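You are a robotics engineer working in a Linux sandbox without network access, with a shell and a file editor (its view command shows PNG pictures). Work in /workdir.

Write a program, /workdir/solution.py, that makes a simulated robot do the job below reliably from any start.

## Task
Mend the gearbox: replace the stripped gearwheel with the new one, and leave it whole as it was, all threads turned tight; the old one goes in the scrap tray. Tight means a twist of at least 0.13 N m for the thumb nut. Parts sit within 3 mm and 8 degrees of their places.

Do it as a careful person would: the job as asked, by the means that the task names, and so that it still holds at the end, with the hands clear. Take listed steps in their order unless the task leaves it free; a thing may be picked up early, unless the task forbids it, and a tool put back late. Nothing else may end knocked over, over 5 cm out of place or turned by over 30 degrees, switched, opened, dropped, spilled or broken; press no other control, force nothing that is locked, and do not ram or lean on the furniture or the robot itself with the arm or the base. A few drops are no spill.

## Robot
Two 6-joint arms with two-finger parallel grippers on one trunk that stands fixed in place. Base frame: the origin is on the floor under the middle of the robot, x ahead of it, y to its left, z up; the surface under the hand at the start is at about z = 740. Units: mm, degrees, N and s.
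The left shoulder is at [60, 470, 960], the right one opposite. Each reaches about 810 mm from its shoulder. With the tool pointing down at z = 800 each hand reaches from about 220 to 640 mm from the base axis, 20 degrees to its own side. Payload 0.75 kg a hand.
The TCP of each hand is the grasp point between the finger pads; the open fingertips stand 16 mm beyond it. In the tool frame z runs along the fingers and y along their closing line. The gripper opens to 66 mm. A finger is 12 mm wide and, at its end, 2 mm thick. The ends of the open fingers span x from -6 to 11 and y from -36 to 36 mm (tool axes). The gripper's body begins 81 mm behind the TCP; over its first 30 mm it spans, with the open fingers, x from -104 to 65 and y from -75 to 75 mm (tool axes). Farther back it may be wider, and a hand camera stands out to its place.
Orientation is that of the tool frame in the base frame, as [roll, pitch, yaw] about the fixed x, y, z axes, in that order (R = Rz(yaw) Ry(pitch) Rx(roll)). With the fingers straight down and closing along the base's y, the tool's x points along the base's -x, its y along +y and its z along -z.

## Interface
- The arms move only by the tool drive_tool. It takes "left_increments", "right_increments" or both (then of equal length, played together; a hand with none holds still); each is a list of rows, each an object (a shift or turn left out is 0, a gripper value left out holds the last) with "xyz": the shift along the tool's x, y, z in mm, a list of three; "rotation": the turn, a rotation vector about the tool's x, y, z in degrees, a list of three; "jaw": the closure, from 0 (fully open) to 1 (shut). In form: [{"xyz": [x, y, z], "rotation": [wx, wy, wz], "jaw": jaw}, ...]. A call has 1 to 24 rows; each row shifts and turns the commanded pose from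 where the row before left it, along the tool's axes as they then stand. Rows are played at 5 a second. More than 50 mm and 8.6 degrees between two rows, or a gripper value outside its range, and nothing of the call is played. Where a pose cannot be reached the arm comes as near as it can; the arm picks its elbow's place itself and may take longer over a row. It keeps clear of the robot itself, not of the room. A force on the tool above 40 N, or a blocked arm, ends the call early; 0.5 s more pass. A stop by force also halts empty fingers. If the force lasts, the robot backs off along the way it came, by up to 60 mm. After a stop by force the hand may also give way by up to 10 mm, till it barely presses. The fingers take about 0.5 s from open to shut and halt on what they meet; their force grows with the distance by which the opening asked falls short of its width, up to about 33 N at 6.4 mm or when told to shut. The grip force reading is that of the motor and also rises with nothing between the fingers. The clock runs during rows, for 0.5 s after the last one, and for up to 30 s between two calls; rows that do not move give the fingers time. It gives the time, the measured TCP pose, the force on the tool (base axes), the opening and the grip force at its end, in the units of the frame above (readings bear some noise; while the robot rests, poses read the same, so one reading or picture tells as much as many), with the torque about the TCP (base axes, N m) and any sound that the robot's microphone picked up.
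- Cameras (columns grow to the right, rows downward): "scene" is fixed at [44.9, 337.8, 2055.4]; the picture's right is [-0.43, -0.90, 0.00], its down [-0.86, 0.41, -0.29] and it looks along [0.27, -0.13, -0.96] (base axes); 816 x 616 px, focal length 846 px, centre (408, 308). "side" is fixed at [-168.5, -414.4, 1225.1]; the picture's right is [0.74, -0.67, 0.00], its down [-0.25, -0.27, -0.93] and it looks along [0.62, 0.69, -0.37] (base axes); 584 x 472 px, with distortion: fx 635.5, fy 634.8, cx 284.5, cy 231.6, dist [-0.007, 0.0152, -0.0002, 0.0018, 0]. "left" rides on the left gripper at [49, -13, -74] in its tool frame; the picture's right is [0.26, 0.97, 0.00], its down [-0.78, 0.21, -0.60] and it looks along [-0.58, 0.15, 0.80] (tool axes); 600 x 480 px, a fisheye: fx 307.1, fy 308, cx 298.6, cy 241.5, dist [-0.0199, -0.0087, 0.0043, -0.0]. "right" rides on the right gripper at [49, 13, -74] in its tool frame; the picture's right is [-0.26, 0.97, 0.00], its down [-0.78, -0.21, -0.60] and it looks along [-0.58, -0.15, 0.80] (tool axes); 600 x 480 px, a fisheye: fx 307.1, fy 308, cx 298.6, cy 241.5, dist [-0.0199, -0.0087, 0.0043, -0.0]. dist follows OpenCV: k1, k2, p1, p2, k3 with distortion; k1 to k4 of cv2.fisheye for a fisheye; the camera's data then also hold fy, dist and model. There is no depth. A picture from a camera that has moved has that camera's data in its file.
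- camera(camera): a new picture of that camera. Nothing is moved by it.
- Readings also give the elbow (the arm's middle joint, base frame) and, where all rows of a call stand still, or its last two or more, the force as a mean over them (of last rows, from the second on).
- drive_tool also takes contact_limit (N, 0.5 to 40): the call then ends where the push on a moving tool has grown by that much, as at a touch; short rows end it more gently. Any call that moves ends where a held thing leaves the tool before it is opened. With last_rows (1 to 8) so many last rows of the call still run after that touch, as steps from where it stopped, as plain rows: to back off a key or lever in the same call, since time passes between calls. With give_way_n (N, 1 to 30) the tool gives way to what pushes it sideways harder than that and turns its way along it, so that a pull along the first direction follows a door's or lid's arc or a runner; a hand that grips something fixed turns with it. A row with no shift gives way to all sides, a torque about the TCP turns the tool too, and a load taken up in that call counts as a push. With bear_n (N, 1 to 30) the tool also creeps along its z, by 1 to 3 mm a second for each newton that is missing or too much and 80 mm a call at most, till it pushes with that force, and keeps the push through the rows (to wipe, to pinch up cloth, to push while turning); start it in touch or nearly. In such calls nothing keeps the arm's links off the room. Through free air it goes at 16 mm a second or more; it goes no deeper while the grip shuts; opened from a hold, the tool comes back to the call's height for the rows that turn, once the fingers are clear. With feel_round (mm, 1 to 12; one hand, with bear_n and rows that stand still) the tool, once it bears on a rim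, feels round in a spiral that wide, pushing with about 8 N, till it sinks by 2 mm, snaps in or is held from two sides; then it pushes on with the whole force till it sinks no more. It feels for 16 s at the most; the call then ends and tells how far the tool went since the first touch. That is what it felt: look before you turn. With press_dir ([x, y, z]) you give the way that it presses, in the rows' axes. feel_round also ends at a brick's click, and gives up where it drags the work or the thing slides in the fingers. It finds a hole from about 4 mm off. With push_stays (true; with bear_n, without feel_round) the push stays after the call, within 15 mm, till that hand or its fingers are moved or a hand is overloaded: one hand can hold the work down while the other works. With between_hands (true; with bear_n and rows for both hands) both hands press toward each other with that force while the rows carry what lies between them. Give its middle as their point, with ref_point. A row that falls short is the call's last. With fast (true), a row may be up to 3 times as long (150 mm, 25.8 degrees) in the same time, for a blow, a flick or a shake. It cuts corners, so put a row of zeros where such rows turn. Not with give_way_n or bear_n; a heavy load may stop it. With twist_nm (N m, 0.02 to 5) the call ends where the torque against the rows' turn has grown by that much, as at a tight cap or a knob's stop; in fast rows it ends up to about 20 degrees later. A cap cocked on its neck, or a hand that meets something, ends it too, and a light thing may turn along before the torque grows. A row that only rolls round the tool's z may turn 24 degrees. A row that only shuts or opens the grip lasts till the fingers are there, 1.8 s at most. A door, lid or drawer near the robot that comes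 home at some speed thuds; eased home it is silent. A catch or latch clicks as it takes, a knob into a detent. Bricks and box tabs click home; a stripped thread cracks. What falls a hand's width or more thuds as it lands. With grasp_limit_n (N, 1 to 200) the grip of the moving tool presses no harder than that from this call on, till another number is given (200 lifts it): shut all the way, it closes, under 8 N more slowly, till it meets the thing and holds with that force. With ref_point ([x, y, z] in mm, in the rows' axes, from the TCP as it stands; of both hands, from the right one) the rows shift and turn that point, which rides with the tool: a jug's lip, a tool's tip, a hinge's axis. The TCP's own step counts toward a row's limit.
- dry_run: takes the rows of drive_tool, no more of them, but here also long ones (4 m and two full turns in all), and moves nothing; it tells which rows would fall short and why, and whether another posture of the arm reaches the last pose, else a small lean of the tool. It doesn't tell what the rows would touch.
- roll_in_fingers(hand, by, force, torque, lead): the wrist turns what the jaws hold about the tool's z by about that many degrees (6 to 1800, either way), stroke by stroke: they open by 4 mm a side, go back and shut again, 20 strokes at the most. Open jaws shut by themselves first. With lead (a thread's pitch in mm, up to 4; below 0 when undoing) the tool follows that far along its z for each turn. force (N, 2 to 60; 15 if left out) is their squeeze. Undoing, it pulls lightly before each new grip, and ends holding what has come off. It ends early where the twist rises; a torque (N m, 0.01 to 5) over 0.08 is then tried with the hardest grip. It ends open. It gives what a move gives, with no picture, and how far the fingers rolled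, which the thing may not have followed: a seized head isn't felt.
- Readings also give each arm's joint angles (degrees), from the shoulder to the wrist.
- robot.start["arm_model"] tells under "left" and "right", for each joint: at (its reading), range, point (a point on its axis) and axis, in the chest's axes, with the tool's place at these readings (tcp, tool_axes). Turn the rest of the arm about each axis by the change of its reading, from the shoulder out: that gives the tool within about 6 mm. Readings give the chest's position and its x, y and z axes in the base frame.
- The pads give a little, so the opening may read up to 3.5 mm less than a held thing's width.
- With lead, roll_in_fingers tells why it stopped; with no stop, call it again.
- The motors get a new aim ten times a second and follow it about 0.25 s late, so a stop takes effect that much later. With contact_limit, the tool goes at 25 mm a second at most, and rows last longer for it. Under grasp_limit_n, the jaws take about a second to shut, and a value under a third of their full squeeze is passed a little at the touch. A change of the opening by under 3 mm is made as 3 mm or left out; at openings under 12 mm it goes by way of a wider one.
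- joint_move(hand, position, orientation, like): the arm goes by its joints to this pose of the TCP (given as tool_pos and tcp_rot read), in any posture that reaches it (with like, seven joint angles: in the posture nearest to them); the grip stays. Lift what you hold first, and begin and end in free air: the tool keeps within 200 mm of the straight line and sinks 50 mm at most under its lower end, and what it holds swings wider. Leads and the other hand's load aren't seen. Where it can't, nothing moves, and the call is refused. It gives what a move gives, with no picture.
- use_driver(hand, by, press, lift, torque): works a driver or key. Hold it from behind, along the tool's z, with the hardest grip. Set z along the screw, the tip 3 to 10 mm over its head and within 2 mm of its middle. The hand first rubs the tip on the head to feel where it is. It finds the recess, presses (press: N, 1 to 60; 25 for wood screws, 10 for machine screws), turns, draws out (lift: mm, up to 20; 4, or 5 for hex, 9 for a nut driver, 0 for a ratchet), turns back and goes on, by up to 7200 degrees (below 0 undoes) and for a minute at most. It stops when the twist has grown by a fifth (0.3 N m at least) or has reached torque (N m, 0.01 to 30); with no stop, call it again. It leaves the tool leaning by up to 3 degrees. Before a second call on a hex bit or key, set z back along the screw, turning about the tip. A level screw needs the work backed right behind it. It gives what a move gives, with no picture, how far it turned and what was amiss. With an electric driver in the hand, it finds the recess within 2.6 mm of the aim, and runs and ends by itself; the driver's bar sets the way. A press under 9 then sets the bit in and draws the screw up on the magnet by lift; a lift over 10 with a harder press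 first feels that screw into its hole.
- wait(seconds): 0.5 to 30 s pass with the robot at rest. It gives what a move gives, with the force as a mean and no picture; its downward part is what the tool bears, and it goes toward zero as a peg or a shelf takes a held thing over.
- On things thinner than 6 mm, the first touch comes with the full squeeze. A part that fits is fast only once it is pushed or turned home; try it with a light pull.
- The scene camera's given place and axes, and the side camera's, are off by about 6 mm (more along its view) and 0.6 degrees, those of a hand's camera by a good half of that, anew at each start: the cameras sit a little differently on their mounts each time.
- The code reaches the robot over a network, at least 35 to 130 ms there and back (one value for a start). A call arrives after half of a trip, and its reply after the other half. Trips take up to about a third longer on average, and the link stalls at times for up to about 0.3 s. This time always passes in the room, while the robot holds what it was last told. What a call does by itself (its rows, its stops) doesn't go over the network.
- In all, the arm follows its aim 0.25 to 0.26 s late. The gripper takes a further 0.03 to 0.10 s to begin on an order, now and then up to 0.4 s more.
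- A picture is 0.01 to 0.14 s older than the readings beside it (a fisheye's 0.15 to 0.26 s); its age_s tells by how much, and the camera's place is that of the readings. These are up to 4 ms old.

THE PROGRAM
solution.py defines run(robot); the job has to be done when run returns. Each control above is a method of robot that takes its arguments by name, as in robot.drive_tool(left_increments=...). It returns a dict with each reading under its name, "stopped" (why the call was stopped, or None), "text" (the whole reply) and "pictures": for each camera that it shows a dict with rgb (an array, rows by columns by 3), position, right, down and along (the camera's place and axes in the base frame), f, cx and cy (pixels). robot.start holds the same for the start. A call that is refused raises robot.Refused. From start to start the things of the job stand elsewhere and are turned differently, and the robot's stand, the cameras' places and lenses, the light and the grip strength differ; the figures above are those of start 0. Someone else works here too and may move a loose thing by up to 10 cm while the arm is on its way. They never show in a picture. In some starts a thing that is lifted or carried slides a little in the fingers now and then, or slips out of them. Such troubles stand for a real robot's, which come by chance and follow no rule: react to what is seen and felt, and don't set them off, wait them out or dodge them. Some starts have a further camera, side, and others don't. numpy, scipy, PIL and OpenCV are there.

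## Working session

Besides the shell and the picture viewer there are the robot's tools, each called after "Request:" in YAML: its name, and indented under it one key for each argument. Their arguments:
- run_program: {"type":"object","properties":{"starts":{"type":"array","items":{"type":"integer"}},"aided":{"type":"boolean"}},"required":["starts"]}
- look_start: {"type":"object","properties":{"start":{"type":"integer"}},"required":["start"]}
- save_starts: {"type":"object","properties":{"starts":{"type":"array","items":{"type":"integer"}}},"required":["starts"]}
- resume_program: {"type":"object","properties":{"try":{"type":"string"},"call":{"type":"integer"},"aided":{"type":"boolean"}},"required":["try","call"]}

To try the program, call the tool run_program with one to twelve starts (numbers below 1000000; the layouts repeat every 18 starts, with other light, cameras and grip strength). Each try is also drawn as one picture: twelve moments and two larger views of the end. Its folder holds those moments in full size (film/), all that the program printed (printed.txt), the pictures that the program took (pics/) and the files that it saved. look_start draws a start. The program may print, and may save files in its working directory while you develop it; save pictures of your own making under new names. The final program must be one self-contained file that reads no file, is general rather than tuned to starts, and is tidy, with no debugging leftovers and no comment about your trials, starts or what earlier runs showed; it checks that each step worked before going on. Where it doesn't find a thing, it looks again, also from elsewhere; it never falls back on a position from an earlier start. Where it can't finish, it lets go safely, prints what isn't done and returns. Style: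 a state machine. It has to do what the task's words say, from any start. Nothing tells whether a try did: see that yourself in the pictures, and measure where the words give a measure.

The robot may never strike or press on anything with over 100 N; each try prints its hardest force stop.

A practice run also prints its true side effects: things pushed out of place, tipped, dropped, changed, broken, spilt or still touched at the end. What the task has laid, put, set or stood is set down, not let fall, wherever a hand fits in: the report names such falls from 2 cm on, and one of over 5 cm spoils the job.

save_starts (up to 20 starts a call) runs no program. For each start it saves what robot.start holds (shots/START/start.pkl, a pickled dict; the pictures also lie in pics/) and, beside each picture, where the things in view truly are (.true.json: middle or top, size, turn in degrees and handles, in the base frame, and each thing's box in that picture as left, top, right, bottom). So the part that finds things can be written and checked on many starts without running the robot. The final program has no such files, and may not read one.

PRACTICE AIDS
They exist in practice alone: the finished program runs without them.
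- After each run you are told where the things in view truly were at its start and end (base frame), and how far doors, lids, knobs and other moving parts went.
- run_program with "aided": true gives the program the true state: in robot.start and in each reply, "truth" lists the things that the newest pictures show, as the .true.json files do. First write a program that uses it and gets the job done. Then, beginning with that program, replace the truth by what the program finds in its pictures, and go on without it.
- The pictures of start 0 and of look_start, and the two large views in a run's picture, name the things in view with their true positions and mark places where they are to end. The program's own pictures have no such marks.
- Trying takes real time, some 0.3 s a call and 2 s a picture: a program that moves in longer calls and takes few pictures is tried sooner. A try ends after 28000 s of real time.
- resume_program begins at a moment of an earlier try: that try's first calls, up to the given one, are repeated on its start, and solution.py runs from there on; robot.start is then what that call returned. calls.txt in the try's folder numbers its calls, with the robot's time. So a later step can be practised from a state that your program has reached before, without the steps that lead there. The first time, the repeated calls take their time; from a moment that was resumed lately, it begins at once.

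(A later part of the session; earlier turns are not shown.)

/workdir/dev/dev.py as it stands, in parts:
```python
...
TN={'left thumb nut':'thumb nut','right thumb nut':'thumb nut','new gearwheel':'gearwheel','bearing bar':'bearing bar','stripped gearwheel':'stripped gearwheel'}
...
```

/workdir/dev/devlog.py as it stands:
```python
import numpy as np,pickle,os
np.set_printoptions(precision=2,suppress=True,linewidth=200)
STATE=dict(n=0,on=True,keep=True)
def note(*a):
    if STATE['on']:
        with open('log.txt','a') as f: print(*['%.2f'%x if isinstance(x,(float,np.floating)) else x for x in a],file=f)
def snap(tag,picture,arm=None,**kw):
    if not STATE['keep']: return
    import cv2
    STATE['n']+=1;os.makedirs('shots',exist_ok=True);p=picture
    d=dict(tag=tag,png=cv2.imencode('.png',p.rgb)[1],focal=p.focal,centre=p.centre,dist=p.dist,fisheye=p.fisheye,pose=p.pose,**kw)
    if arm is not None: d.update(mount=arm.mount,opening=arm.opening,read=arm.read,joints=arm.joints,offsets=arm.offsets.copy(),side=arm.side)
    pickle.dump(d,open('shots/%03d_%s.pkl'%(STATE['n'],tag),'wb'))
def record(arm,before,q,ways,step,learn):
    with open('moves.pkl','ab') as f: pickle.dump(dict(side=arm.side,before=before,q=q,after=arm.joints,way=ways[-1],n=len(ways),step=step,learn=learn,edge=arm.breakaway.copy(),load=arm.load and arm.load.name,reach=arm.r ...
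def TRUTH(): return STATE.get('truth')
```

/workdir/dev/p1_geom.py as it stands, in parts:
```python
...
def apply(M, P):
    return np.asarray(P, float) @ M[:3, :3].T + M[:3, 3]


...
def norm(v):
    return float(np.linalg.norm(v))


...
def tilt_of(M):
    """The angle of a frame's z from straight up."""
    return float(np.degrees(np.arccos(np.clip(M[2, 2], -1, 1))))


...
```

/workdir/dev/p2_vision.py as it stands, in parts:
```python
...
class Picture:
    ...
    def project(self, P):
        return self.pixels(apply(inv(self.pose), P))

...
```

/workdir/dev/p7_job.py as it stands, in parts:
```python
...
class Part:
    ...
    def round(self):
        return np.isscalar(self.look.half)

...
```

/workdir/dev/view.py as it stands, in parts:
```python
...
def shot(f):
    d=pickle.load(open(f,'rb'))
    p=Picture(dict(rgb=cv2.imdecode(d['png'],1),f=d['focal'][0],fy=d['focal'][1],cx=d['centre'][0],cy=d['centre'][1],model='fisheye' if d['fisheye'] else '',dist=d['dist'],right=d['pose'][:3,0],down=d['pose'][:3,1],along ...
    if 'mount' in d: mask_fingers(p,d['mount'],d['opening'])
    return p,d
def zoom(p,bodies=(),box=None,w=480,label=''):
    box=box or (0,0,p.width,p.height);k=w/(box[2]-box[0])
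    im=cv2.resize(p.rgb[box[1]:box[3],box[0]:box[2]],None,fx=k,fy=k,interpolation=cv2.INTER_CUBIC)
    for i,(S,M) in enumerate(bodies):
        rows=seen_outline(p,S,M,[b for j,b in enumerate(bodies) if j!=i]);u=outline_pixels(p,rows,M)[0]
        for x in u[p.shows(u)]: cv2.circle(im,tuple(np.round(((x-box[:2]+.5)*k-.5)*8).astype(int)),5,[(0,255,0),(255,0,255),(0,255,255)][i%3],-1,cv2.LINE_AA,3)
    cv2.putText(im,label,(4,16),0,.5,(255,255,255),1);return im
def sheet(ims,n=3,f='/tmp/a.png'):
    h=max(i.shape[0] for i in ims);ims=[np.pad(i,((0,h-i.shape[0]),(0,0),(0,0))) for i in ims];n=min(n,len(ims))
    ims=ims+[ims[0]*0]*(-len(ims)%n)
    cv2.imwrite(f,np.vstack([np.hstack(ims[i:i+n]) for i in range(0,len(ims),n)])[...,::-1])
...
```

Request:
run_program:
  starts: [0,2,3,4,5,7,8,9,11,13]
  aided: true

```text
start 0: the program ran to its end; ended at 709 s after 351 calls; force stops 2, the hardest at 40 N; side effects: none; picture: runs/040_start0/film.png
truly, at the start (base frame, mm): gearbox bed middle [357.0, 122.0, 799.0], turned -65.0 degrees; idler gear middle [350.0, 137.0, 809.0], turned -65.0 degrees; gearwheel middle [414.0, 327.0, 757.0], turned 135.0 degrees; bearing bar middle [357.0, 122.0, 831.0], turned -65.0 degrees; thumb nut middle [330.0, 178.0, 843.0], turned -65.0 degrees; thumb nut middle [383.0, 66.0, 843.0], turned -65.0 degrees; stripped gearwheel middle [364.0, 106.0, 817.0], turned -65.0 degrees; scrap top [445.0, -42.0, 753.0], turned 149.0 degrees; scrap tray middle [445.0, -42.0, 760.0], turned 149.0 degrees; gearbox work board middle [388.0, 107.0, 744.0], turned -81.0 degrees; blue club t-shirt middle [514.0, -415.0, 775.0], its own corners (two of the hem, then the upper outer ends) [[539.0, -474.0, 741.0], [491.0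, -424.0, 741.0], [525.0, -309.0, 741.0], [553.0, -390.0, 741.0]], the middle of its top edge [536.0, -399.0, 817.0], 17% lying open
truly, at the end (base frame, mm): gearbox bed middle [343.0, 144.0, 799.0], turned -68.0 degrees; idler gear middle [336.0, 160.0, 809.0], turned -67.0 degrees; gearwheel middle [438.0, 416.0, 748.0], turned 133.0 degrees; bearing bar middle [343.0, 144.0, 831.0], turned -68.0 degrees; thumb nut middle [463.0, 241.0, 756.0], turned 37.0 degrees; thumb nut middle [366.0, 86.0, 843.0], turned -68.0 degrees; stripped gearwheel middle [349.0, 128.0, 817.0], turned -67.0 degrees; scrap top [445.0, -41.0, 753.0], turned 149.0 degrees; gearbox work board middle [388.0, 108.0, 744.0], turned -81.0 degrees; scrap tray middle [445.0, -41.0, 760.0], turned 149.0 degrees; gearbox leaflet middle [768.0, 190.0, 873.0], turned -100.0 degrees; blue club t-shirt middle [514.0, -415.0, 775.0], its own corners (two of the hem, then the upper outer ends) [[539.0, -474.0, 741.0], [491.0, -424.0, 741.0], [525.0, -309.0, 741.0], [553.0, -390.0, 741.0]], the middle of its top edge [536.0, -399.0, 817.0], 17% lying open
  trouble the new gearwheel is not where it was
  trouble the fingers have missed the new gearwheel
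!! 81 stopped in row 13 (left hand): the force on the tool passed its limit at 40 N (the readings are from after the stop); the commanded pose is now the measured one []
!! 82 stopped (left hand): the force on the tool passed its limit at 40 N (the readings are from after the stop); the commanded pose is now the measured one []
  trouble the left arm was stopped: stopped in row 13 (left hand): the force on the tool passed its limit at 40 N (the readings are from after the stop); the commanded pose is now the measured one
0 gear table [([438.0, 416.0, 748.0], 0)] -> [([438.0, 416.0, 748.0], 0)] 41 calls LOST
!! 121 stopped in row 8 (left hand): the held thing left the tool; the commanded pose is now the measured one []
!! 189 None ['heard: thud']
  trouble the fingers have missed the left thumb nut
  trouble the fingers have missed the left thumb nut
5 nut table [([437.0, 377.0, 747.0], 0), ([367.0, 86.0, 843.0], 0)] -> [([517.0, 424.0, 747.0], 0), ([367.0, 86.0, 843.0], 0)] 70 calls 
  trouble the fingers have missed the left thumb nut
  trouble the left thumb nut is not where it was
  trouble the fingers have missed the left thumb nut
6 nut box [([463.0, 241.0, 756.0], 0), ([367.0, 86.0, 843.0], 0)] -> [([463.0, 241.0, 756.0], 0), ([366.0, 86.0, 843.0], 0)] 61 calls LOST

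start 2: the program ran to its end; ended at 374 s after 199 calls; force stops 4, the hardest at 49 N; side effects: none; picture: runs/040_start2/film.png
truly, at the start (base frame, mm): gearbox bed middle [351.0, 24.0, 799.0], turned -75.0 degrees; idler gear middle [346.0, 41.0, 809.0], turned -75.0 degrees; gearwheel middle [490.0, 141.0, 757.0], turned -158.0 degrees; bearing bar middle [351.0, 24.0, 831.0], turned -75.0 degrees; thumb nut middle [334.0, 84.0, 843.0], turned -75.0 degrees; thumb nut middle [367.0, -35.0, 843.0], turned -75.0 degrees; stripped gearwheel middle [355.0, 8.0, 817.0], turned -75.0 degrees; scrap top [417.0, -156.0, 753.0], turned -91.0 degrees; scrap tray middle [417.0, -156.0, 760.0], turned -91.0 degrees; gearbox work board middle [381.0, 13.0, 744.0], turned -91.0 degrees
truly, at the end (base frame, mm): gearbox bed middle [329.0, 64.0, 799.0], turned -74.0 degrees; idler gear middle [325.0, 81.0, 809.0], turned -74.0 degrees; gearwheel middle [457.0, 326.0, 748.0], turned -173.0 degrees; bearing bar middle [329.0, 64.0, 831.0], turned -74.0 degrees; thumb nut middle [422.0, 634.0, 747.0], turned -28.0 degrees; thumb nut middle [346.0, 5.0, 843.0], turned -74.0 degrees; stripped gearwheel middle [334.0, 48.0, 817.0], turned -74.0 degrees; scrap top [417.0, -156.0, 753.0], turned -91.0 degrees; tape measure middle [650.0, 554.0, 773.0], turned -115.0 degrees; blue club t-shirt middle [464.0, -465.0, 775.0], its own corners (two of the hem, then the upper outer ends) [[488.0, -525.0, 741.0], [441.0, -474.0, 741.0], [475.0, -359.0, 741.0], [503.0, -440.0, 741.0]], the middle of its top edge [486.0, -449.0, 817.0], 17% lying open; enamel mug middle [750.0, 464.0, 780.0], turned -40.0 degrees; glue bottle middle [770.0, 564.0,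 827.0], turned -80.0 degrees; scrap tray middle [417.0, -156.0, 760.0], turned -91.0 degrees
  trouble the new gearwheel is not where it was
  trouble the new gearwheel is not where it was
!! 100 stopped in row 6 (left hand): the force on the tool passed its limit at 49 N (the readings are from after the stop); the commanded pose is now the measured one []
  trouble the left arm was stopped: stopped in row 6 (left hand): the force on the tool passed its limit at 49 N (the readings are from after the stop); the commanded pose is now the measured one
0 gear table [([457.0, 326.0, 748.0], 0)] -> [([457.0, 326.0, 748.0], 0)] 45 calls LOST
!! 168 None ['heard: thud']
!! 176 stopped in row 10 (left hand): the force on the tool passed its limit at 40 N (the readings are from after the stop); the commanded pose is now the measured one []
  trouble the left arm was stopped: stopped in row 10 (left hand): the force on the tool passed its limit at 40 N (the readings are from after the stop); the commanded pose is now the measured one
!! 184 stopped in row 8 (left hand): the force on the tool passed its limit at 40 N (the readings are from after the stop); the commanded pose is now the measured one []
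  trouble the left arm was stopped: stopped in row 8 (left hand): the force on the tool passed its limit at 40 N (the readings are from after the stop); the commanded pose is now the measured one
!! 192 stopped in row 6 (left hand): the force on the tool passed its limit at 40 N (the readings are from after the stop); the commanded pose is now the measured one []
  trouble the left arm was stopped: stopped in row 6 (left hand): the force on the tool passed its limit at 40 N (the readings are from after the stop); the commanded pose is now the measured one
2 nut table [([422.0, 634.0, 747.0], 180), ([346.0, 5.0, 843.0], 0)] -> [([422.0, 634.0, 747.0], 180), ([346.0, 5.0, 843.0], 0)] 27 calls LOST

start 3: the program ran to its end; ended at 405 s after 223 calls; force stops 2, the hardest at 60 N; side effects: none; picture: runs/040_start3/film.png
truly, at the start (base frame, mm): gearbox bed middle [337.0, 58.0, 799.0], turned -82.0 degrees; idler gear middle [335.0, 75.0, 809.0], turned -82.0 degrees; gearwheel middle [460.0, 145.0, 757.0], turned 149.0 degrees; bearing bar middle [337.0, 58.0, 831.0], turned -82.0 degrees; thumb nut middle [329.0, 120.0, 843.0], turned -82.0 degrees; thumb nut middle [346.0, -3.0, 843.0], turned -82.0 degrees; stripped gearwheel middle [340.0, 42.0, 817.0], turned -82.0 degrees; scrap top [417.0, -159.0, 753.0], turned 156.0 degrees; scrap tray middle [417.0, -159.0, 760.0], turned 156.0 degrees; gearbox work board middle [391.0, -10.0, 744.0], turned -82.0 degrees; gearbox leaflet middle [702.0, 39.0, 873.0], turned -95.0 degrees
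truly, at the end (base frame, mm): gearbox bed middle [329.0, 69.0, 799.0], turned -82.0 degrees; idler gear middle [327.0, 85.0, 809.0], turned -82.0 degrees; gearwheel middle [352.0, 302.0, 748.0], turned 130.0 degrees; bearing bar middle [329.0, 69.0, 831.0], turned -82.0 degrees; thumb nut middle [260.0, 627.0, 753.0], turned 87.0 degrees; thumb nut middle [338.0, 7.0, 843.0], turned -82.0 degrees; stripped gearwheel middle [331.0, 52.0, 817.0], turned -82.0 degrees; scrap top [417.0, -159.0, 753.0], turned 156.0 degrees; gearbox leaflet middle [754.0, 17.0, 873.0], turned -90.0 degrees; blue club t-shirt middle [464.0, -465.0, 775.0], its own corners (two of the hem, then the upper outer ends) [[488.0, -525.0, 741.0], [441.0, -474.0, 741.0], [475.0, -359.0, 741.0], [503.0, -440.0, 741.0]], the middle of its top edge [486.0, -449.0, 817.0], 17% lying open; gearbox work board middle [391.0, -10.0, 744.0], turned -82.0 degrees; scrap tray middle [417.0, -159.0, 760.0], turned 156.0 degrees; enamel mug middle [750.0, 464.0, 780.0], turned -40.0 degrees; tape measure middle [650.0, 554.0, 773.0], turned -115.0 degrees
!! 60 None ['heard: thud']
  trouble the new gearwheel is not where it was
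  trouble the new gearwheel is not where it was
!! 89 stopped in row 4 (left hand): the force on the tool passed its limit at 40 N (the readings are from after the stop); the commanded pose is now the measured one []
  trouble the left arm was stopped: stopped in row 4 (left hand): the force on the tool passed its limit at 40 N (the readings are from after the stop); the commanded pose is now the measured one
0 gear table [([352.0, 302.0, 748.0], 0)] -> [([352.0, 302.0, 748.0], 0)] 32 calls LOST
!! 174 None ['heard: thud']
!! 181 stopped in row 6 (left hand): the force on the tool passed its limit at 60 N (the readings are from after the stop); the commanded pose is now the measured one []
  trouble the left arm was stopped: stopped in row 6 (left hand): the force on the tool passed its limit at 60 N (the readings are from after the stop); the commanded pose is now the measured one
  trouble the left thumb nut is not where it was
  trouble the fingers have missed the left thumb nut
3 nut board [([260.0, 627.0, 753.0], 90), ([338.0, 7.0, 843.0], 0)] -> [([260.0, 627.0, 753.0], 90), ([338.0, 7.0, 843.0], 0)] 45 calls LOST

start 4: the program ran to its end; ended at 698 s after 366 calls; force stops 1, the hardest at 40 N; side effects: none; picture: runs/040_start4/film.png
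truly, at the start (base frame, mm): gearbox bed middle [390.0, 69.0, 799.0], turned -71.0 degrees; idler gear middle [385.0, 85.0, 809.0], turned -71.0 degrees; gearwheel middle [512.0, 254.0, 757.0], turned -129.0 degrees; bearing bar middle [390.0, 69.0, 831.0], turned -71.0 degrees; thumb nut middle [371.0, 128.0, 843.0], turned -71.0 degrees; thumb nut middle [410.0, 10.0, 843.0], turned -71.0 degrees; stripped gearwheel middle [396.0, 53.0, 817.0], turned -71.0 degrees; scrap top [479.0, -106.0, 753.0], turned -83.0 degrees; scrap tray middle [479.0, -106.0, 760.0], turned -83.0 degrees; gearbox work board middle [419.0, 56.0, 744.0], turned -83.0 degrees
truly, at the end (base frame, mm): gearbox bed middle [378.0, 98.0, 799.0], turned -78.0 degrees; idler gear middle [375.0, 114.0, 809.0], turned -78.0 degrees; gearwheel middle [344.0, 220.0, 757.0], turned -10.0 degrees; bearing bar middle [378.0, 98.0, 831.0], turned -78.0 degrees; thumb nut middle [454.0, 349.0, 747.0], turned -119.0 degrees; thumb nut middle [391.0, 37.0, 843.0], turned -78.0 degrees; stripped gearwheel middle [382.0, 81.0, 817.0], turned -79.0 degrees; scrap top [480.0, -107.0, 753.0], turned -83.0 degrees; gearbox work board middle [420.0, 55.0, 744.0], turned -83.0 degrees; blue club t-shirt middle [564.0, -465.0, 775.0], its own corners (two of the hem, then the upper outer ends) [[588.0, -525.0, 741.0], [541.0, -474.0, 741.0], [575.0, -359.0, 741.0], [603.0, -440.0, 741.0]], the middle of its top edge [586.0, -449.0, 817.0], 17% lying open; tape measure middle [750.0, 554.0, 773.0], turned -115.0 degrees; enamel mug middle [850.0, 464.0, 780.0], turned -40.0 degrees
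!! 61 None ['heard: thud']
0 gear table [([485.0, 444.0, 748.0], 0)] -> [([505.0, 442.0, 748.0], 0)] 31 calls 
!! 116 None ['heard: thud']
!! 136 stopped in row 1 (left hand): the force on the tool passed its limit at 40 N (the readings are from after the stop); the commanded pose is now the measured one []
  trouble the left arm was stopped: stopped in row 1 (left hand): the force on the tool passed its limit at 40 N (the readings are from after the stop); the commanded pose is now the measured one
  trouble the new gearwheel is not where it was
  trouble the new gearwheel is not where it was
1 gear board [([342.0, 220.0, 757.0], 0)] -> [([342.0, 220.0, 757.0], 0)] 51 calls LOST
!! 186 stopped in row 4 (left hand): the held thing left the tool; the commanded pose is now the measured one []
!! 256 None ['heard: thud']
3 nut board [([412.0, 361.0, 747.0], 0), ([391.0, 37.0, 843.0], 0)] -> [([454.0, 349.0, 747.0], 0), ([391.0, 37.0, 843.0], 0)] 33 calls 
6 nut box [([391.0, 87.0, 843.0], 0), ([391.0, 37.0, 843.0], 0)] -> [([454.0, 349.0, 747.0], 0), ([391.0, 37.0, 843.0], 0)] 28 calls

start 5: the program ran to its end; ended at 468 s after 231 calls; force stops 3, the hardest at 55 N; side effects: gb leaflet is still touched; picture: runs/040_start5/film.png
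truly, at the start (base frame, mm): gearbox bed middle [422.0, 58.0, 799.0], turned -128.0 degrees; idler gear middle [433.0, 71.0, 809.0], turned -128.0 degrees; gearwheel middle [489.0, 256.0, 757.0], turned -156.0 degrees; bearing bar middle [422.0, 58.0, 831.0], turned -128.0 degrees; thumb nut middle [460.0, 107.0, 843.0], turned -128.0 degrees; thumb nut middle [385.0, 9.0, 843.0], turned -128.0 degrees; stripped gearwheel middle [412.0, 44.0, 817.0], turned -128.0 degrees; scrap top [472.0, -118.0, 753.0], turned -108.0 degrees; gearbox work board middle [402.0, 26.0, 744.0], turned -90.0 degrees; scrap tray middle [472.0, -118.0, 760.0], turned -108.0 degrees; gearbox leaflet middle [653.0, 168.0, 873.0], turned -90.0 degrees
truly, at the end (base frame, mm): gearbox bed middle [413.0, 68.0, 799.0], turned -127.0 degrees; idler gear middle [424.0, 82.0, 809.0], turned -127.0 degrees; gearwheel middle [379.0, 411.0, 748.0], turned 97.0 degrees; bearing bar middle [413.0, 68.0, 831.0], turned -127.0 degrees; thumb nut middle [412.0, 302.0, 747.0], turned -4.0 degrees; thumb nut middle [376.0, 19.0, 843.0], turned -127.0 degrees; stripped gearwheel middle [403.0, 55.0, 817.0], turned -127.0 degrees; scrap top [472.0, -117.0, 753.0], turned -108.0 degrees; gearbox leaflet middle [774.0, 148.0, 885.0], turned -90.0 degrees; blue club t-shirt middle [464.0, -465.0, 775.0], its own corners (two of the hem, then the upper outer ends) [[489.0, -525.0, 741.0], [441.0, -474.0, 741.0], [475.0, -359.0, 741.0], [503.0, -440.0, 741.0]], the middle of its top edge [486.0, -449.0, 817.0], 17% lying open; enamel mug middle [750.0, 464.0, 780.0], turned -40.0 degrees; glue bottle middle [770.0, 564.0, 827.0], turned -80.0 degrees; tape measure middle [650.0, 554.0, 773.0], turned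 -115.0 degrees; gearbox work board middle [402.0, 26.0, 744.0], turned -90.0 degrees
!! 73 stopped in row 7 (left hand): the force on the tool passed its limit at 40 N (the readings are from after the stop); the commanded pose is now the measured one []
  trouble the left arm was stopped: stopped in row 7 (left hand): the force on the tool passed its limit at 40 N (the readings are from after the stop); the commanded pose is now the measured one
  trouble the new gearwheel is not where it was
!! 102 stopped in row 5 (left hand): the force on the tool passed its limit at 40 N (the readings are from after the stop); the commanded pose is now the measured one []
  trouble the left arm was stopped: stopped in row 5 (left hand): the force on the tool passed its limit at 40 N (the readings are from after the stop); the commanded pose is now the measured one
0 gear table [([379.0, 411.0, 748.0], 0)] -> [([379.0, 411.0, 748.0], 0)] 42 calls LOST
!! 180 None ['heard: thud']
  trouble the fingers have missed the left thumb nut
  trouble the left thumb nut is not where it was
!! 224 stopped in row 5 (left hand): the force on the tool passed its limit at 55 N (the readings are from after the stop); the commanded pose is now the measured one []
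  trouble the left arm was stopped: stopped in row 5 (left hand): the force on the tool passed its limit at 55 N (the readings are from after the stop); the commanded pose is now the measured one
2 nut table [([412.0, 302.0, 747.0], 180), ([376.0, 19.0, 843.0], 0)] -> [([412.0, 302.0, 747.0], 180), ([376.0, 19.0, 843.0], 0)] 47 calls LOST

start 7: the program ran to its end; ended at 646 s after 306 calls; force stops 4, the hardest at 56 N; side effects: none; picture: runs/040_start7/film.png
truly, at the start (base frame, mm): gearbox bed middle [347.0, 99.0, 799.0], turned -55.0 degrees; idler gear middle [337.0, 112.0, 809.0], turned -55.0 degrees; gearwheel middle [501.0, 230.0, 757.0], turned -21.0 degrees; bearing bar middle [347.0, 99.0, 831.0], turned -55.0 degrees; thumb nut middle [311.0, 149.0, 843.0], turned -55.0 degrees; thumb nut middle [383.0, 48.0, 843.0], turned -55.0 degrees; stripped gearwheel middle [357.0, 85.0, 817.0], turned -55.0 degrees; scrap top [341.0, -84.0, 753.0], turned 92.0 degrees; scrap tray middle [341.0, -84.0, 760.0], turned 92.0 degrees; gearbox work board middle [352.0, 70.0, 744.0], turned -101.0 degrees; gearbox leaflet middle [696.0, 15.0, 873.0], turned -96.0 degrees
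truly, at the end (base frame, mm): gearbox bed middle [348.0, 99.0, 799.0], turned -54.0 degrees; idler gear middle [337.0, 113.0, 809.0], turned -54.0 degrees; gearwheel middle [444.0, 268.0, 757.0], turned -137.0 degrees; bearing bar middle [348.0, 99.0, 831.0], turned -54.0 degrees; thumb nut middle [495.0, 331.0, 747.0], turned -166.0 degrees; thumb nut middle [384.0, 49.0, 843.0], turned -54.0 degrees; stripped gearwheel middle [358.0, 86.0, 817.0], turned -54.0 degrees; scrap top [341.0, -85.0, 753.0], turned 92.0 degrees; gearbox work board middle [353.0, 70.0, 744.0], turned -101.0 degrees; scrap tray middle [341.0, -85.0, 760.0], turned 92.0 degrees; blue club t-shirt middle [464.0, -465.0, 775.0], its own corners (two of the hem, then the upper outer ends) [[488.0, -525.0, 741.0], [441.0, -474.0, 741.0], [475.0, -359.0, 741.0], [503.0, -440.0, 741.0]], the middle of its top edge [486.0, -449.0, 817.0], 17% lying open; gearbox leaflet middle [696.0, 15.0, 873.0], turned -96.0 degrees
!! 45 None ['heard: thud']
  trouble the new gearwheel is not where it was
0 gear table [([372.0, 508.0, 748.0], 0)] -> [([507.0, 416.0, 748.0], 0)] 41 calls 
!! 109 None ['heard: thud']
!! 120 stopped in row 6 (left hand): the force on the tool passed its limit at 42 N (the readings are from after the stop); the commanded pose is now the measured one []
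  trouble the left arm was stopped: stopped in row 6 (left hand): the force on the tool passed its limit at 42 N (the readings are from after the stop); the commanded pose is now the measured one
!! 131 stopped in row 5 (left hand): the force on the tool passed its limit at 56 N (the readings are from after the stop); the commanded pose is now the measured one []
  trouble the left arm was stopped: stopped in row 5 (left hand): the force on the tool passed its limit at 56 N (the readings are from after the stop); the commanded pose is now the measured one
  trouble the new gearwheel is not where it was
1 gear board [([443.0, 268.0, 757.0], 0)] -> [([444.0, 268.0, 757.0], 0)] 40 calls LOST
!! 212 None ['heard: thud']
2 nut table [([301.0, 179.0, 756.0], 0), ([384.0, 49.0, 843.0], 0)] -> [([458.0, 346.0, 747.0], 0), ([384.0, 49.0, 843.0], 0)] 30 calls 
!! 266 None ['heard: thud']
!! 276 stopped in row 5 (left hand): the force on the tool passed its limit at 50 N (the readings are from after the stop); the commanded pose is now the measured one []
  trouble the left arm was stopped: stopped in row 5 (left hand): the force on the tool passed its limit at 50 N (the readings are from after the stop); the commanded pose is now the measured one
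  trouble the left thumb nut is not where it was
!! 298 stopped in row 8 (left hand): the force on the tool passed its limit at 40 N (the readings are from after the stop); the commanded pose is now the measured one []
  trouble the left arm was stopped: stopped in row 8 (left hand): the force on the tool passed its limit at 40 N (the readings are from after the stop); the commanded pose is now the measured one
3 nut board [([495.0, 331.0, 747.0], 180), ([384.0, 49.0, 843.0], 0)] -> [([495.0, 331.0, 747.0], 180), ([384.0, 49.0, 843.0], 0)] 36 calls LOST

start 8: the program ran to its end; ended at 483 s after 241 calls; force stops 3, the hardest at 50 N; side effects: none; picture: runs/040_start8/film.png
truly, at the start (base frame, mm): gearbox bed middle [427.0, 67.0, 799.0], turned -89.0 degrees; idler gear middle [427.0, 84.0, 809.0], turned -89.0 degrees; gearwheel middle [412.0, 219.0, 757.0], turned -49.0 degrees; bearing bar middle [427.0, 67.0, 831.0], turned -89.0 degrees; thumb nut middle [426.0, 129.0, 843.0], turned -89.0 degrees; thumb nut middle [429.0, 5.0, 843.0], turned -89.0 degrees; stripped gearwheel middle [428.0, 50.0, 817.0], turned -89.0 degrees; scrap top [472.0, -93.0, 753.0], turned 166.0 degrees; gearbox work board middle [430.0, 40.0, 744.0], turned -92.0 degrees; scrap tray middle [472.0, -93.0, 760.0], turned 166.0 degrees
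truly, at the end (base frame, mm): gearbox bed middle [396.0, 85.0, 799.0], turned -109.0 degrees; idler gear middle [401.0, 101.0, 809.0], turned -108.0 degrees; gearwheel middle [340.0, 361.0, 748.0], turned 107.0 degrees; bearing bar middle [396.0, 85.0, 831.0], turned -109.0 degrees; thumb nut middle [424.0, 606.0, 747.0], turned 19.0 degrees; thumb nut middle [376.0, 26.0, 843.0], turned -108.0 degrees; stripped gearwheel middle [391.0, 69.0, 817.0], turned -109.0 degrees; scrap top [474.0, -96.0, 753.0], turned 166.0 degrees; gearbox work board middle [433.0, 37.0, 744.0], turned -93.0 degrees; scrap tray middle [474.0, -96.0, 760.0], turned 166.0 degrees; gearbox leaflet middle [722.0, 84.0, 873.0], turned -83.0 degrees; blue club t-shirt middle [514.0, -415.0, 775.0], its own corners (two of the hem, then the upper outer ends) [[538.0, -475.0, 741.0], [491.0, -424.0, 741.0], [525.0, -309.0, 741.0], [553.0, -390.0, 741.0]], the middle of its top edge [536.0, -399.0, 817.0], 17% lying open
  trouble the new gearwheel is not where it was
!! 102 stopped in row 6 (left hand): the force on the tool passed its limit at 45 N (the readings are from after the stop); the commanded pose is now the measured one []
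  trouble the left arm was stopped: stopped in row 6 (left hand): the force on the tool passed its limit at 45 N (the readings are from after the stop); the commanded pose is now the measured one
!! 111 stopped in row 4 (left hand): the force on the tool passed its limit at 40 N (the readings are from after the stop); the commanded pose is now the measured one []
  trouble the left arm was stopped: stopped in row 4 (left hand): the force on the tool passed its limit at 40 N (the readings are from after the stop); the commanded pose is now the measured one
0 gear table [([340.0, 361.0, 748.0], 0)] -> [([340.0, 361.0, 748.0], 0)] 30 calls LOST
!! 181 None ['heard: thud']
!! 198 stopped in row 4 (left hand): the force on the tool passed its limit at 50 N (the readings are from after the stop); the commanded pose is now the measured one []
  trouble the left arm was stopped: stopped in row 4 (left hand): the force on the tool passed its limit at 50 N (the readings are from after the stop); the commanded pose is now the measured one
  trouble the fingers have missed the left thumb nut
  trouble the left thumb nut is not where it was
2 nut table [([424.0, 606.0, 747.0], 180), ([373.0, 29.0, 843.0], 0)] -> [([424.0, 606.0, 747.0], 180), ([376.0, 26.0, 843.0], 0)] 56 calls LOST

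start 9: the program ran to its end; ended at 436 s after 218 calls; force stops 0; side effects: none; picture: runs/040_start9/film.png
truly, at the start (base frame, mm): gearbox bed middle [402.0, 69.0, 799.0], turned -81.0 degrees; idler gear middle [400.0, 86.0, 809.0], turned -81.0 degrees; gearwheel middle [550.0, 230.0, 757.0], turned 35.0 degrees; bearing bar middle [402.0, 69.0, 831.0], turned -81.0 degrees; thumb nut middle [393.0, 130.0, 843.0], turned -81.0 degrees; thumb nut middle [411.0, 8.0, 843.0], turned -81.0 degrees; stripped gearwheel middle [405.0, 52.0, 817.0], turned -81.0 degrees; scrap top [457.0, -85.0, 753.0], turned -96.0 degrees; scrap tray middle [457.0, -85.0, 760.0], turned -96.0 degrees; gearbox work board middle [434.0, 86.0, 744.0], turned -96.0 degrees; blue club t-shirt middle [514.0, -415.0, 775.0], its own corners (two of the hem, then the upper outer ends) [[538.0, -475.0, 741.0], [491.0, -424.0, 741.0], [525.0, -309.0, 741.0], [553.0, -390.0, 741.0]], the middle of its top edge [536.0, -399.0, 817.0], 17% lying open
truly, at the end (base frame, mm): gearbox bed middle [382.0, 87.0, 799.0], turned -92.0 degrees; idler gear middle [382.0, 104.0, 809.0], turned -92.0 degrees; gearwheel middle [362.0, 458.0, 748.0], turned -145.0 degrees; bearing bar middle [382.0, 87.0, 831.0], turned -92.0 degrees; thumb nut middle [356.0, 299.0, 756.0], turned 164.0 degrees; thumb nut middle [379.0, 25.0, 843.0], turned -93.0 degrees; stripped gearwheel middle [381.0, 70.0, 817.0], turned -92.0 degrees; scrap top [456.0, -84.0, 753.0], turned -96.0 degrees; gearbox work board middle [433.0, 87.0, 744.0], turned -96.0 degrees; blue club t-shirt middle [514.0, -415.0, 775.0], its own corners (two of the hem, then the upper outer ends) [[538.0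, -475.0, 741.0], [491.0, -424.0, 741.0], [525.0, -309.0, 741.0], [553.0, -390.0, 741.0]], the middle of its top edge [536.0, -399.0, 817.0], 17% lying open; scrap tray middle [456.0, -84.0, 760.0], turned -96.0 degrees
!! 61 None ['heard: thud']
  trouble the new gearwheel is not where it was
  trouble the new gearwheel is not where it was
  trouble the new gearwheel is not where it was
0 gear table [([362.0, 457.0, 748.0], 0)] -> [([362.0, 457.0, 748.0], 0)] 39 calls LOST
!! 162 None ['heard: thud']
  trouble the fingers have missed the left thumb nut
  trouble the left thumb nut is not where it was
  trouble the fingers have missed the left thumb nut
2 nut table [([356.0, 299.0, 756.0], 180), ([379.0, 25.0, 843.0], 0)] -> [([356.0, 299.0, 756.0], 180), ([379.0, 25.0, 843.0], 0)] 52 calls LOST

start 11: the program crashed; ended at 388 s after 198 calls; force stops 0; side effects: gb nut1 is still touched; picture: runs/040_start11/film.png
truly, at the start (base frame, mm): gearbox bed middle [407.0, 74.0, 799.0], turned -104.0 degrees; idler gear middle [411.0, 91.0, 809.0], turned -104.0 degrees; gearwheel middle [510.0, 122.0, 757.0], turned -79.0 degrees; bearing bar middle [406.0, 74.0, 831.0], turned -104.0 degrees; thumb nut middle [422.0, 134.0, 843.0], turned -104.0 degrees; thumb nut middle [391.0, 14.0, 843.0], turned -104.0 degrees; stripped gearwheel middle [402.0, 58.0, 817.0], turned -104.0 degrees; scrap top [459.0, -111.0, 753.0], turned -93.0 degrees; scrap tray middle [459.0, -111.0, 760.0], turned -93.0 degrees; gearbox work board middle [428.0, 59.0, 744.0], turned -93.0 degrees; blue club t-shirt middle [514.0, -415.0, 775.0], its own corners (two of the hem, then the upper outer ends) [[538.0, -475.0, 741.0], [491.0, -424.0, 741.0], [525.0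, -309.0, 741.0], [553.0, -390.0, 741.0]], the middle of its top edge [536.0, -399.0, 817.0], 17% lying open
truly, at the end (base frame, mm): gearbox bed middle [387.0, 81.0, 799.0], turned -103.0 degrees; idler gear middle [391.0, 98.0, 809.0], turned -103.0 degrees; gearwheel middle [470.0, 429.0, 748.0], turned 94.0 degrees; bearing bar middle [387.0, 81.0, 831.0], turned -103.0 degrees; thumb nut middle [529.0, 316.0, 887.0], turned 102.0 degrees; thumb nut middle [373.0, 21.0, 843.0], turned -103.0 degrees; stripped gearwheel middle [383.0, 65.0, 817.0], turned -103.0 degrees; scrap top [459.0, -111.0, 753.0], turned -93.0 degrees; blue club t-shirt middle [514.0, -415.0, 775.0], its own corners (two of the hem, then the upper outer ends) [[538.0, -475.0, 741.0], [491.0, -424.0, 741.0], [525.0, -309.0, 741.0], [553.0, -390.0, 741.0]], the middle of its top edge [536.0, -399.0, 817.0], 17% lying open; gearbox work board middle [428.0, 59.0, 744.0], turned -93.0 degrees; enamel mug middle [800.0, 514.0, 780.0], turned -40.0 degrees; tape measure middle [700.0, 604.0, 773.0], turned -115.0 degrees; gearbox leaflet middle [804.0, 41.0, 873.0], turned -90.0 degrees; glue bottle middle [820.0, 614.0, 827.0], turned -80.0 degrees
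  trouble the new gearwheel is not where it was
  trouble the new gearwheel is not where it was
  trouble the new gearwheel is not where it was
0 gear table [([470.0, 429.0, 748.0], 0)] -> [([470.0, 429.0, 748.0], 0)] 43 calls LOST
!! 171 None ['heard: thud']
Traceback (most recent call last):
  File "solution.py", line 3, in run
    def run(robot): dev.juggle(robot,[('gear','table',45),('gear','board',30),('nut','table',45),('nut','board',30),('gear','table',50),('nut','table',20),('nut','box',0),('gear','box',0)])
                    ~~~~~~~~~~^^^^^^^^^^^^^^^^^^^^^^^^^^^^^^^^^^^^^^^^^^^^^^^^^^^^^^^^^^^^^^^^^^^^^^^^^^^^^^^^^^^^^^^^^^^^^^^^^^^^^^^^^^^^^^^^^^^^^^^^^^^^^^^^^^^^^^^^^^^^^^^^^^^^^^^^^^^^^^^
  File "/workdir/dev/dev.py", line 86, in juggle
    try: job.park(job.left,part);break
         ~~~~~~~~^^^^^^^^^^^^^^^
  File "/workdir/dev/p7_job.py", line 509, in park
    if self.set_down(arm, part, self.free_place(arm, part), ON_TABLE):
       ~~~~~~~~~~~~~^^^^^^^^^^^^^^^^^^^^^^^^^^^^^^^^^^^^^^^^^^^^^^^^^
  File "/workdir/dev/p7_job.py", line 470, in set_down
    _, yaw, tilt = min((cost + self.awkwardness(arm, pose_for(yaw, tilt), part.width + spare, part, on_table), yaw, tilt)
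                   ~~~^^^^^^^^^^^^^^^^^^^^^^^^^^^^^^^^^^^^^^^^^^^^^^^^^^^^^^^^^^^^^^^^^^^^^^^^^^^^^^^^^^^^^^^^^^^^^^^^^^^
  File "/workdir/dev/p7_job.py", line 472, in <genexpr>
    for yaw in arm.bearing(point) + ((-90, -75, 75, 90) if abs(tilt) == 90 else np.arange(-90, 91, 15)))
               ~~~~~~~~~~~~~~~~~~~^~~~~~~~~~~~~~~~~~~~~~~~~~~~~~~~~~~~~~~~~~~~~~~~~~~~~~~~~~~~~~~~~~~~~
TypeError: unsupported operand type(s) for +: 'float' and 'tuple'

start 13: the program ran to its end; ended at 593 s after 294 calls; force stops 3, the hardest at 58 N; side effects: none; picture: runs/040_start13/film.png
truly, at the start (base frame, mm): gearbox bed middle [386.0, -8.0, 799.0], turned -121.0 degrees; idler gear middle [395.0, 7.0, 809.0], turned -121.0 degrees; gearwheel middle [422.0, 205.0, 757.0], turned 141.0 degrees; bearing bar middle [386.0, -8.0, 831.0], turned -121.0 degrees; thumb nut middle [418.0, 46.0, 843.0], turned -121.0 degrees; thumb nut middle [354.0, -61.0, 843.0], turned -121.0 degrees; stripped gearwheel middle [377.0, -22.0, 817.0], turned -121.0 degrees; scrap top [395.0, -168.0, 753.0], turned 6.0 degrees; scrap tray middle [395.0, -168.0, 760.0], turned 6.0 degrees; gearbox work board middle [421.0, -19.0, 744.0], turned -91.0 degrees; blue club t-shirt middle [464.0, -465.0, 775.0], its own corners (two of the hem, then the upper outer ends) [[488.0, -525.0, 741.0], [441.0, -474.0, 741.0], [475.0, -359.0, 741.0], [503.0, -440.0, 741.0]], the middle of its top edge [486.0, -449.0, 817.0], 17% lying open; gearbox leaflet middle [684.0, 8.0, 873.0], turned -83.0 degrees
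truly, at the end (base frame, mm): gearbox bed middle [379.0, 48.0, 799.0], turned -132.0 degrees; idler gear middle [391.0, 61.0, 809.0], turned -132.0 degrees; gearwheel middle [441.0, 157.0, 757.0], turned -62.0 degrees; bearing bar middle [379.0, 48.0, 831.0], turned -132.0 degrees; thumb nut middle [526.0, 621.0, 753.0], turned -114.0 degrees; thumb nut middle [338.0, 2.0, 843.0], turned -134.0 degrees; stripped gearwheel middle [368.0, 35.0, 817.0], turned -130.0 degrees; scrap top [395.0, -169.0, 753.0], turned 6.0 degrees; tape measure middle [628.0, 559.0, 773.0], turned -106.0 degrees; enamel mug middle [734.0, 458.0, 780.0], turned -42.0 degrees; glue bottle middle [818.0, 577.0, 828.0], turned -68.0 degrees; blue club t-shirt middle [464.0, -465.0, 775.0], its own corners (two of the hem, then the upper outer ends) [[488.0, -525.0, 741.0], [441.0, -474.0, 741.0], [475.0, -359.0, 741.0], [503.0, -440.0, 741.0]], the middle of its top edge [486.0, -449.0, 817.0], 17% lying open; scrap tray middle [395.0, -169.0, 760.0], turned 6.0 degrees
0 gear table [([382.0, 438.0, 748.0], 0)] -> [([502.0, 421.0, 748.0], 0)] 27 calls 
!! 127 stopped in row 5 (left hand): the force on the tool passed its limit at 46 N (the readings are from after the stop); the commanded pose is now the measured one []
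  trouble the left arm was stopped: stopped in row 5 (left hand): the force on the tool passed its limit at 46 N (the readings are from after the stop); the commanded pose is now the measured one
!! 141 stopped in row 5 (left hand): the force on the tool passed its limit at 58 N (the readings are from after the stop); the commanded pose is now the measured one []
  trouble the left arm was stopped: stopped in row 5 (left hand): the force on the tool passed its limit at 58 N (the readings are from after the stop); the commanded pose is now the measured one
  trouble the new gearwheel is not where it was
1 gear board [([440.0, 158.0, 757.0], 0)] -> [([441.0, 157.0, 757.0], 0)] 43 calls LOST
!! 228 None ['heard: thud']
!! 236 stopped in row 9 (left hand): the force on the tool passed its limit at 40 N (the readings are from after the stop); the commanded pose is now the measured one []
  trouble the left arm was stopped: stopped in row 9 (left hand): the force on the tool passed its limit at 40 N (the readings are from after the stop); the commanded pose is now the measured one
  trouble the fingers have missed the left thumb nut
  trouble the fingers have missed the left thumb nut
2 nut table [([526.0, 621.0, 753.0], 90), ([338.0, 2.0, 843.0], 0)] -> [([526.0, 621.0, 753.0], 90), ([338.0, 2.0, 843.0], 0)] 62 calls LOST
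```

```bash
cd /workdir/dev; nproc; cat > t30.py <<'E'
from view import *
from dev import TN
def cases(pat='04[0-9]_*'):
    out=[]
    for f in sorted(glob.glob('/workdir/runs/%s/shots/*_fallen.pkl'%pat)):
        p,d=shot(f);T=[t for t in d['T'] if t['name']==TN[d['name']]]
        if not T: continue
        t=min(T,key=lambda t:norm(np.array(t['centre'])[:2]-d['G'][:2,3])+200*(t['centre'][2]==843))
        out.append((f,p,d,t))
    return out
if __name__=='__main__':
    C=cases();print(len(C));ims=[]
    for f,p,d,t in C[:200:6][:20]:
        M=d['M'];print(f.split('/')[-3][4:],f.split('/')[-1][:3],d['name'][:8],d['radius'],t['centre'],t['tilt'],apply(M,(0,0,7)).round(),round(tilt_of(M)))
        h=80;u=np.clip(p.project(apply(M,(0,0,7))),(h,h),(600-h,480-h)).astype(int);box=(u[0]-h,u[1]-h,u[0]+h,u[1]+h)
        ims.append(zoom(p,[(d['S'],M)],box,300,'%d/%d'%(tilt_of(M),t['tilt'])))
    sheet(ims,5)
E
python t30.py
```

```text
2
142
start0 011 new gear 220 [438.0, 416.0, 748.0] 0 [660. 413. 701.] 45
start0 035 left thu 220 [437.0, 377.0, 747.0] 0 [425. 382. 743.] 6
start0 051 left thu 220 [517.0, 424.0, 747.0] 0 [504. 428. 744.] 1
start0 062 left thu 220 [463.0, 241.0, 756.0] 0 [451. 247. 756.] 5
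start11 021 new gear 220 [470.0, 429.0, 748.0] 0 [834. 236. 829.] 107
start13 022 new gear 220 [502.0, 421.0, 748.0] 0 [498. 421. 750.] 2
start13 033 new gear 220 [441.0, 157.0, 757.0] 0 [368.  78. 748.] 80
start13 054 left thu 40 [526.0, 621.0, 753.0] 90 [898. 587. 800.] 93
start2 034 left thu 220 [422.0, 634.0, 747.0] 180 [415. 640. 745.] 3
start3 018 new gear 40 [352.0, 302.0, 748.0] 0 [638. 190. 750.] 60
start3 038 new gear 120 [352.0, 302.0, 748.0] 0 [853. 285. 766.] 101
start4 028 new gear 220 [342.0, 220.0, 757.0] 0 [545. 212. 829.] 60
start4 051 left thu 220 [412.0, 361.0, 747.0] 0 [411. 345. 747.] 2
start4 068 left thu 220 [391.0, 87.0, 843.0] 0 [342.  72. 780.] 91
start5 021 new gear 40 [379.0, 411.0, 748.0] 0 [677. 212. 744.] 56
start5 041 left thu 40 [412.0, 302.0, 747.0] 180 [618. 115. 834.] 84
start7 015 new gear 40 [310.0, 489.0, 748.0] 0 [307. 493. 748.] 0
start7 029 new gear 220 [444.0, 268.0, 757.0] 0 [416.  50. 740.] 92
start7 052 left thu 40 [458.0, 346.0, 747.0] 0 [455. 348. 750.] 5
start7 061 left thu 40 [384.0, 49.0, 843.0] 0 [375. 100. 793.] 79
```

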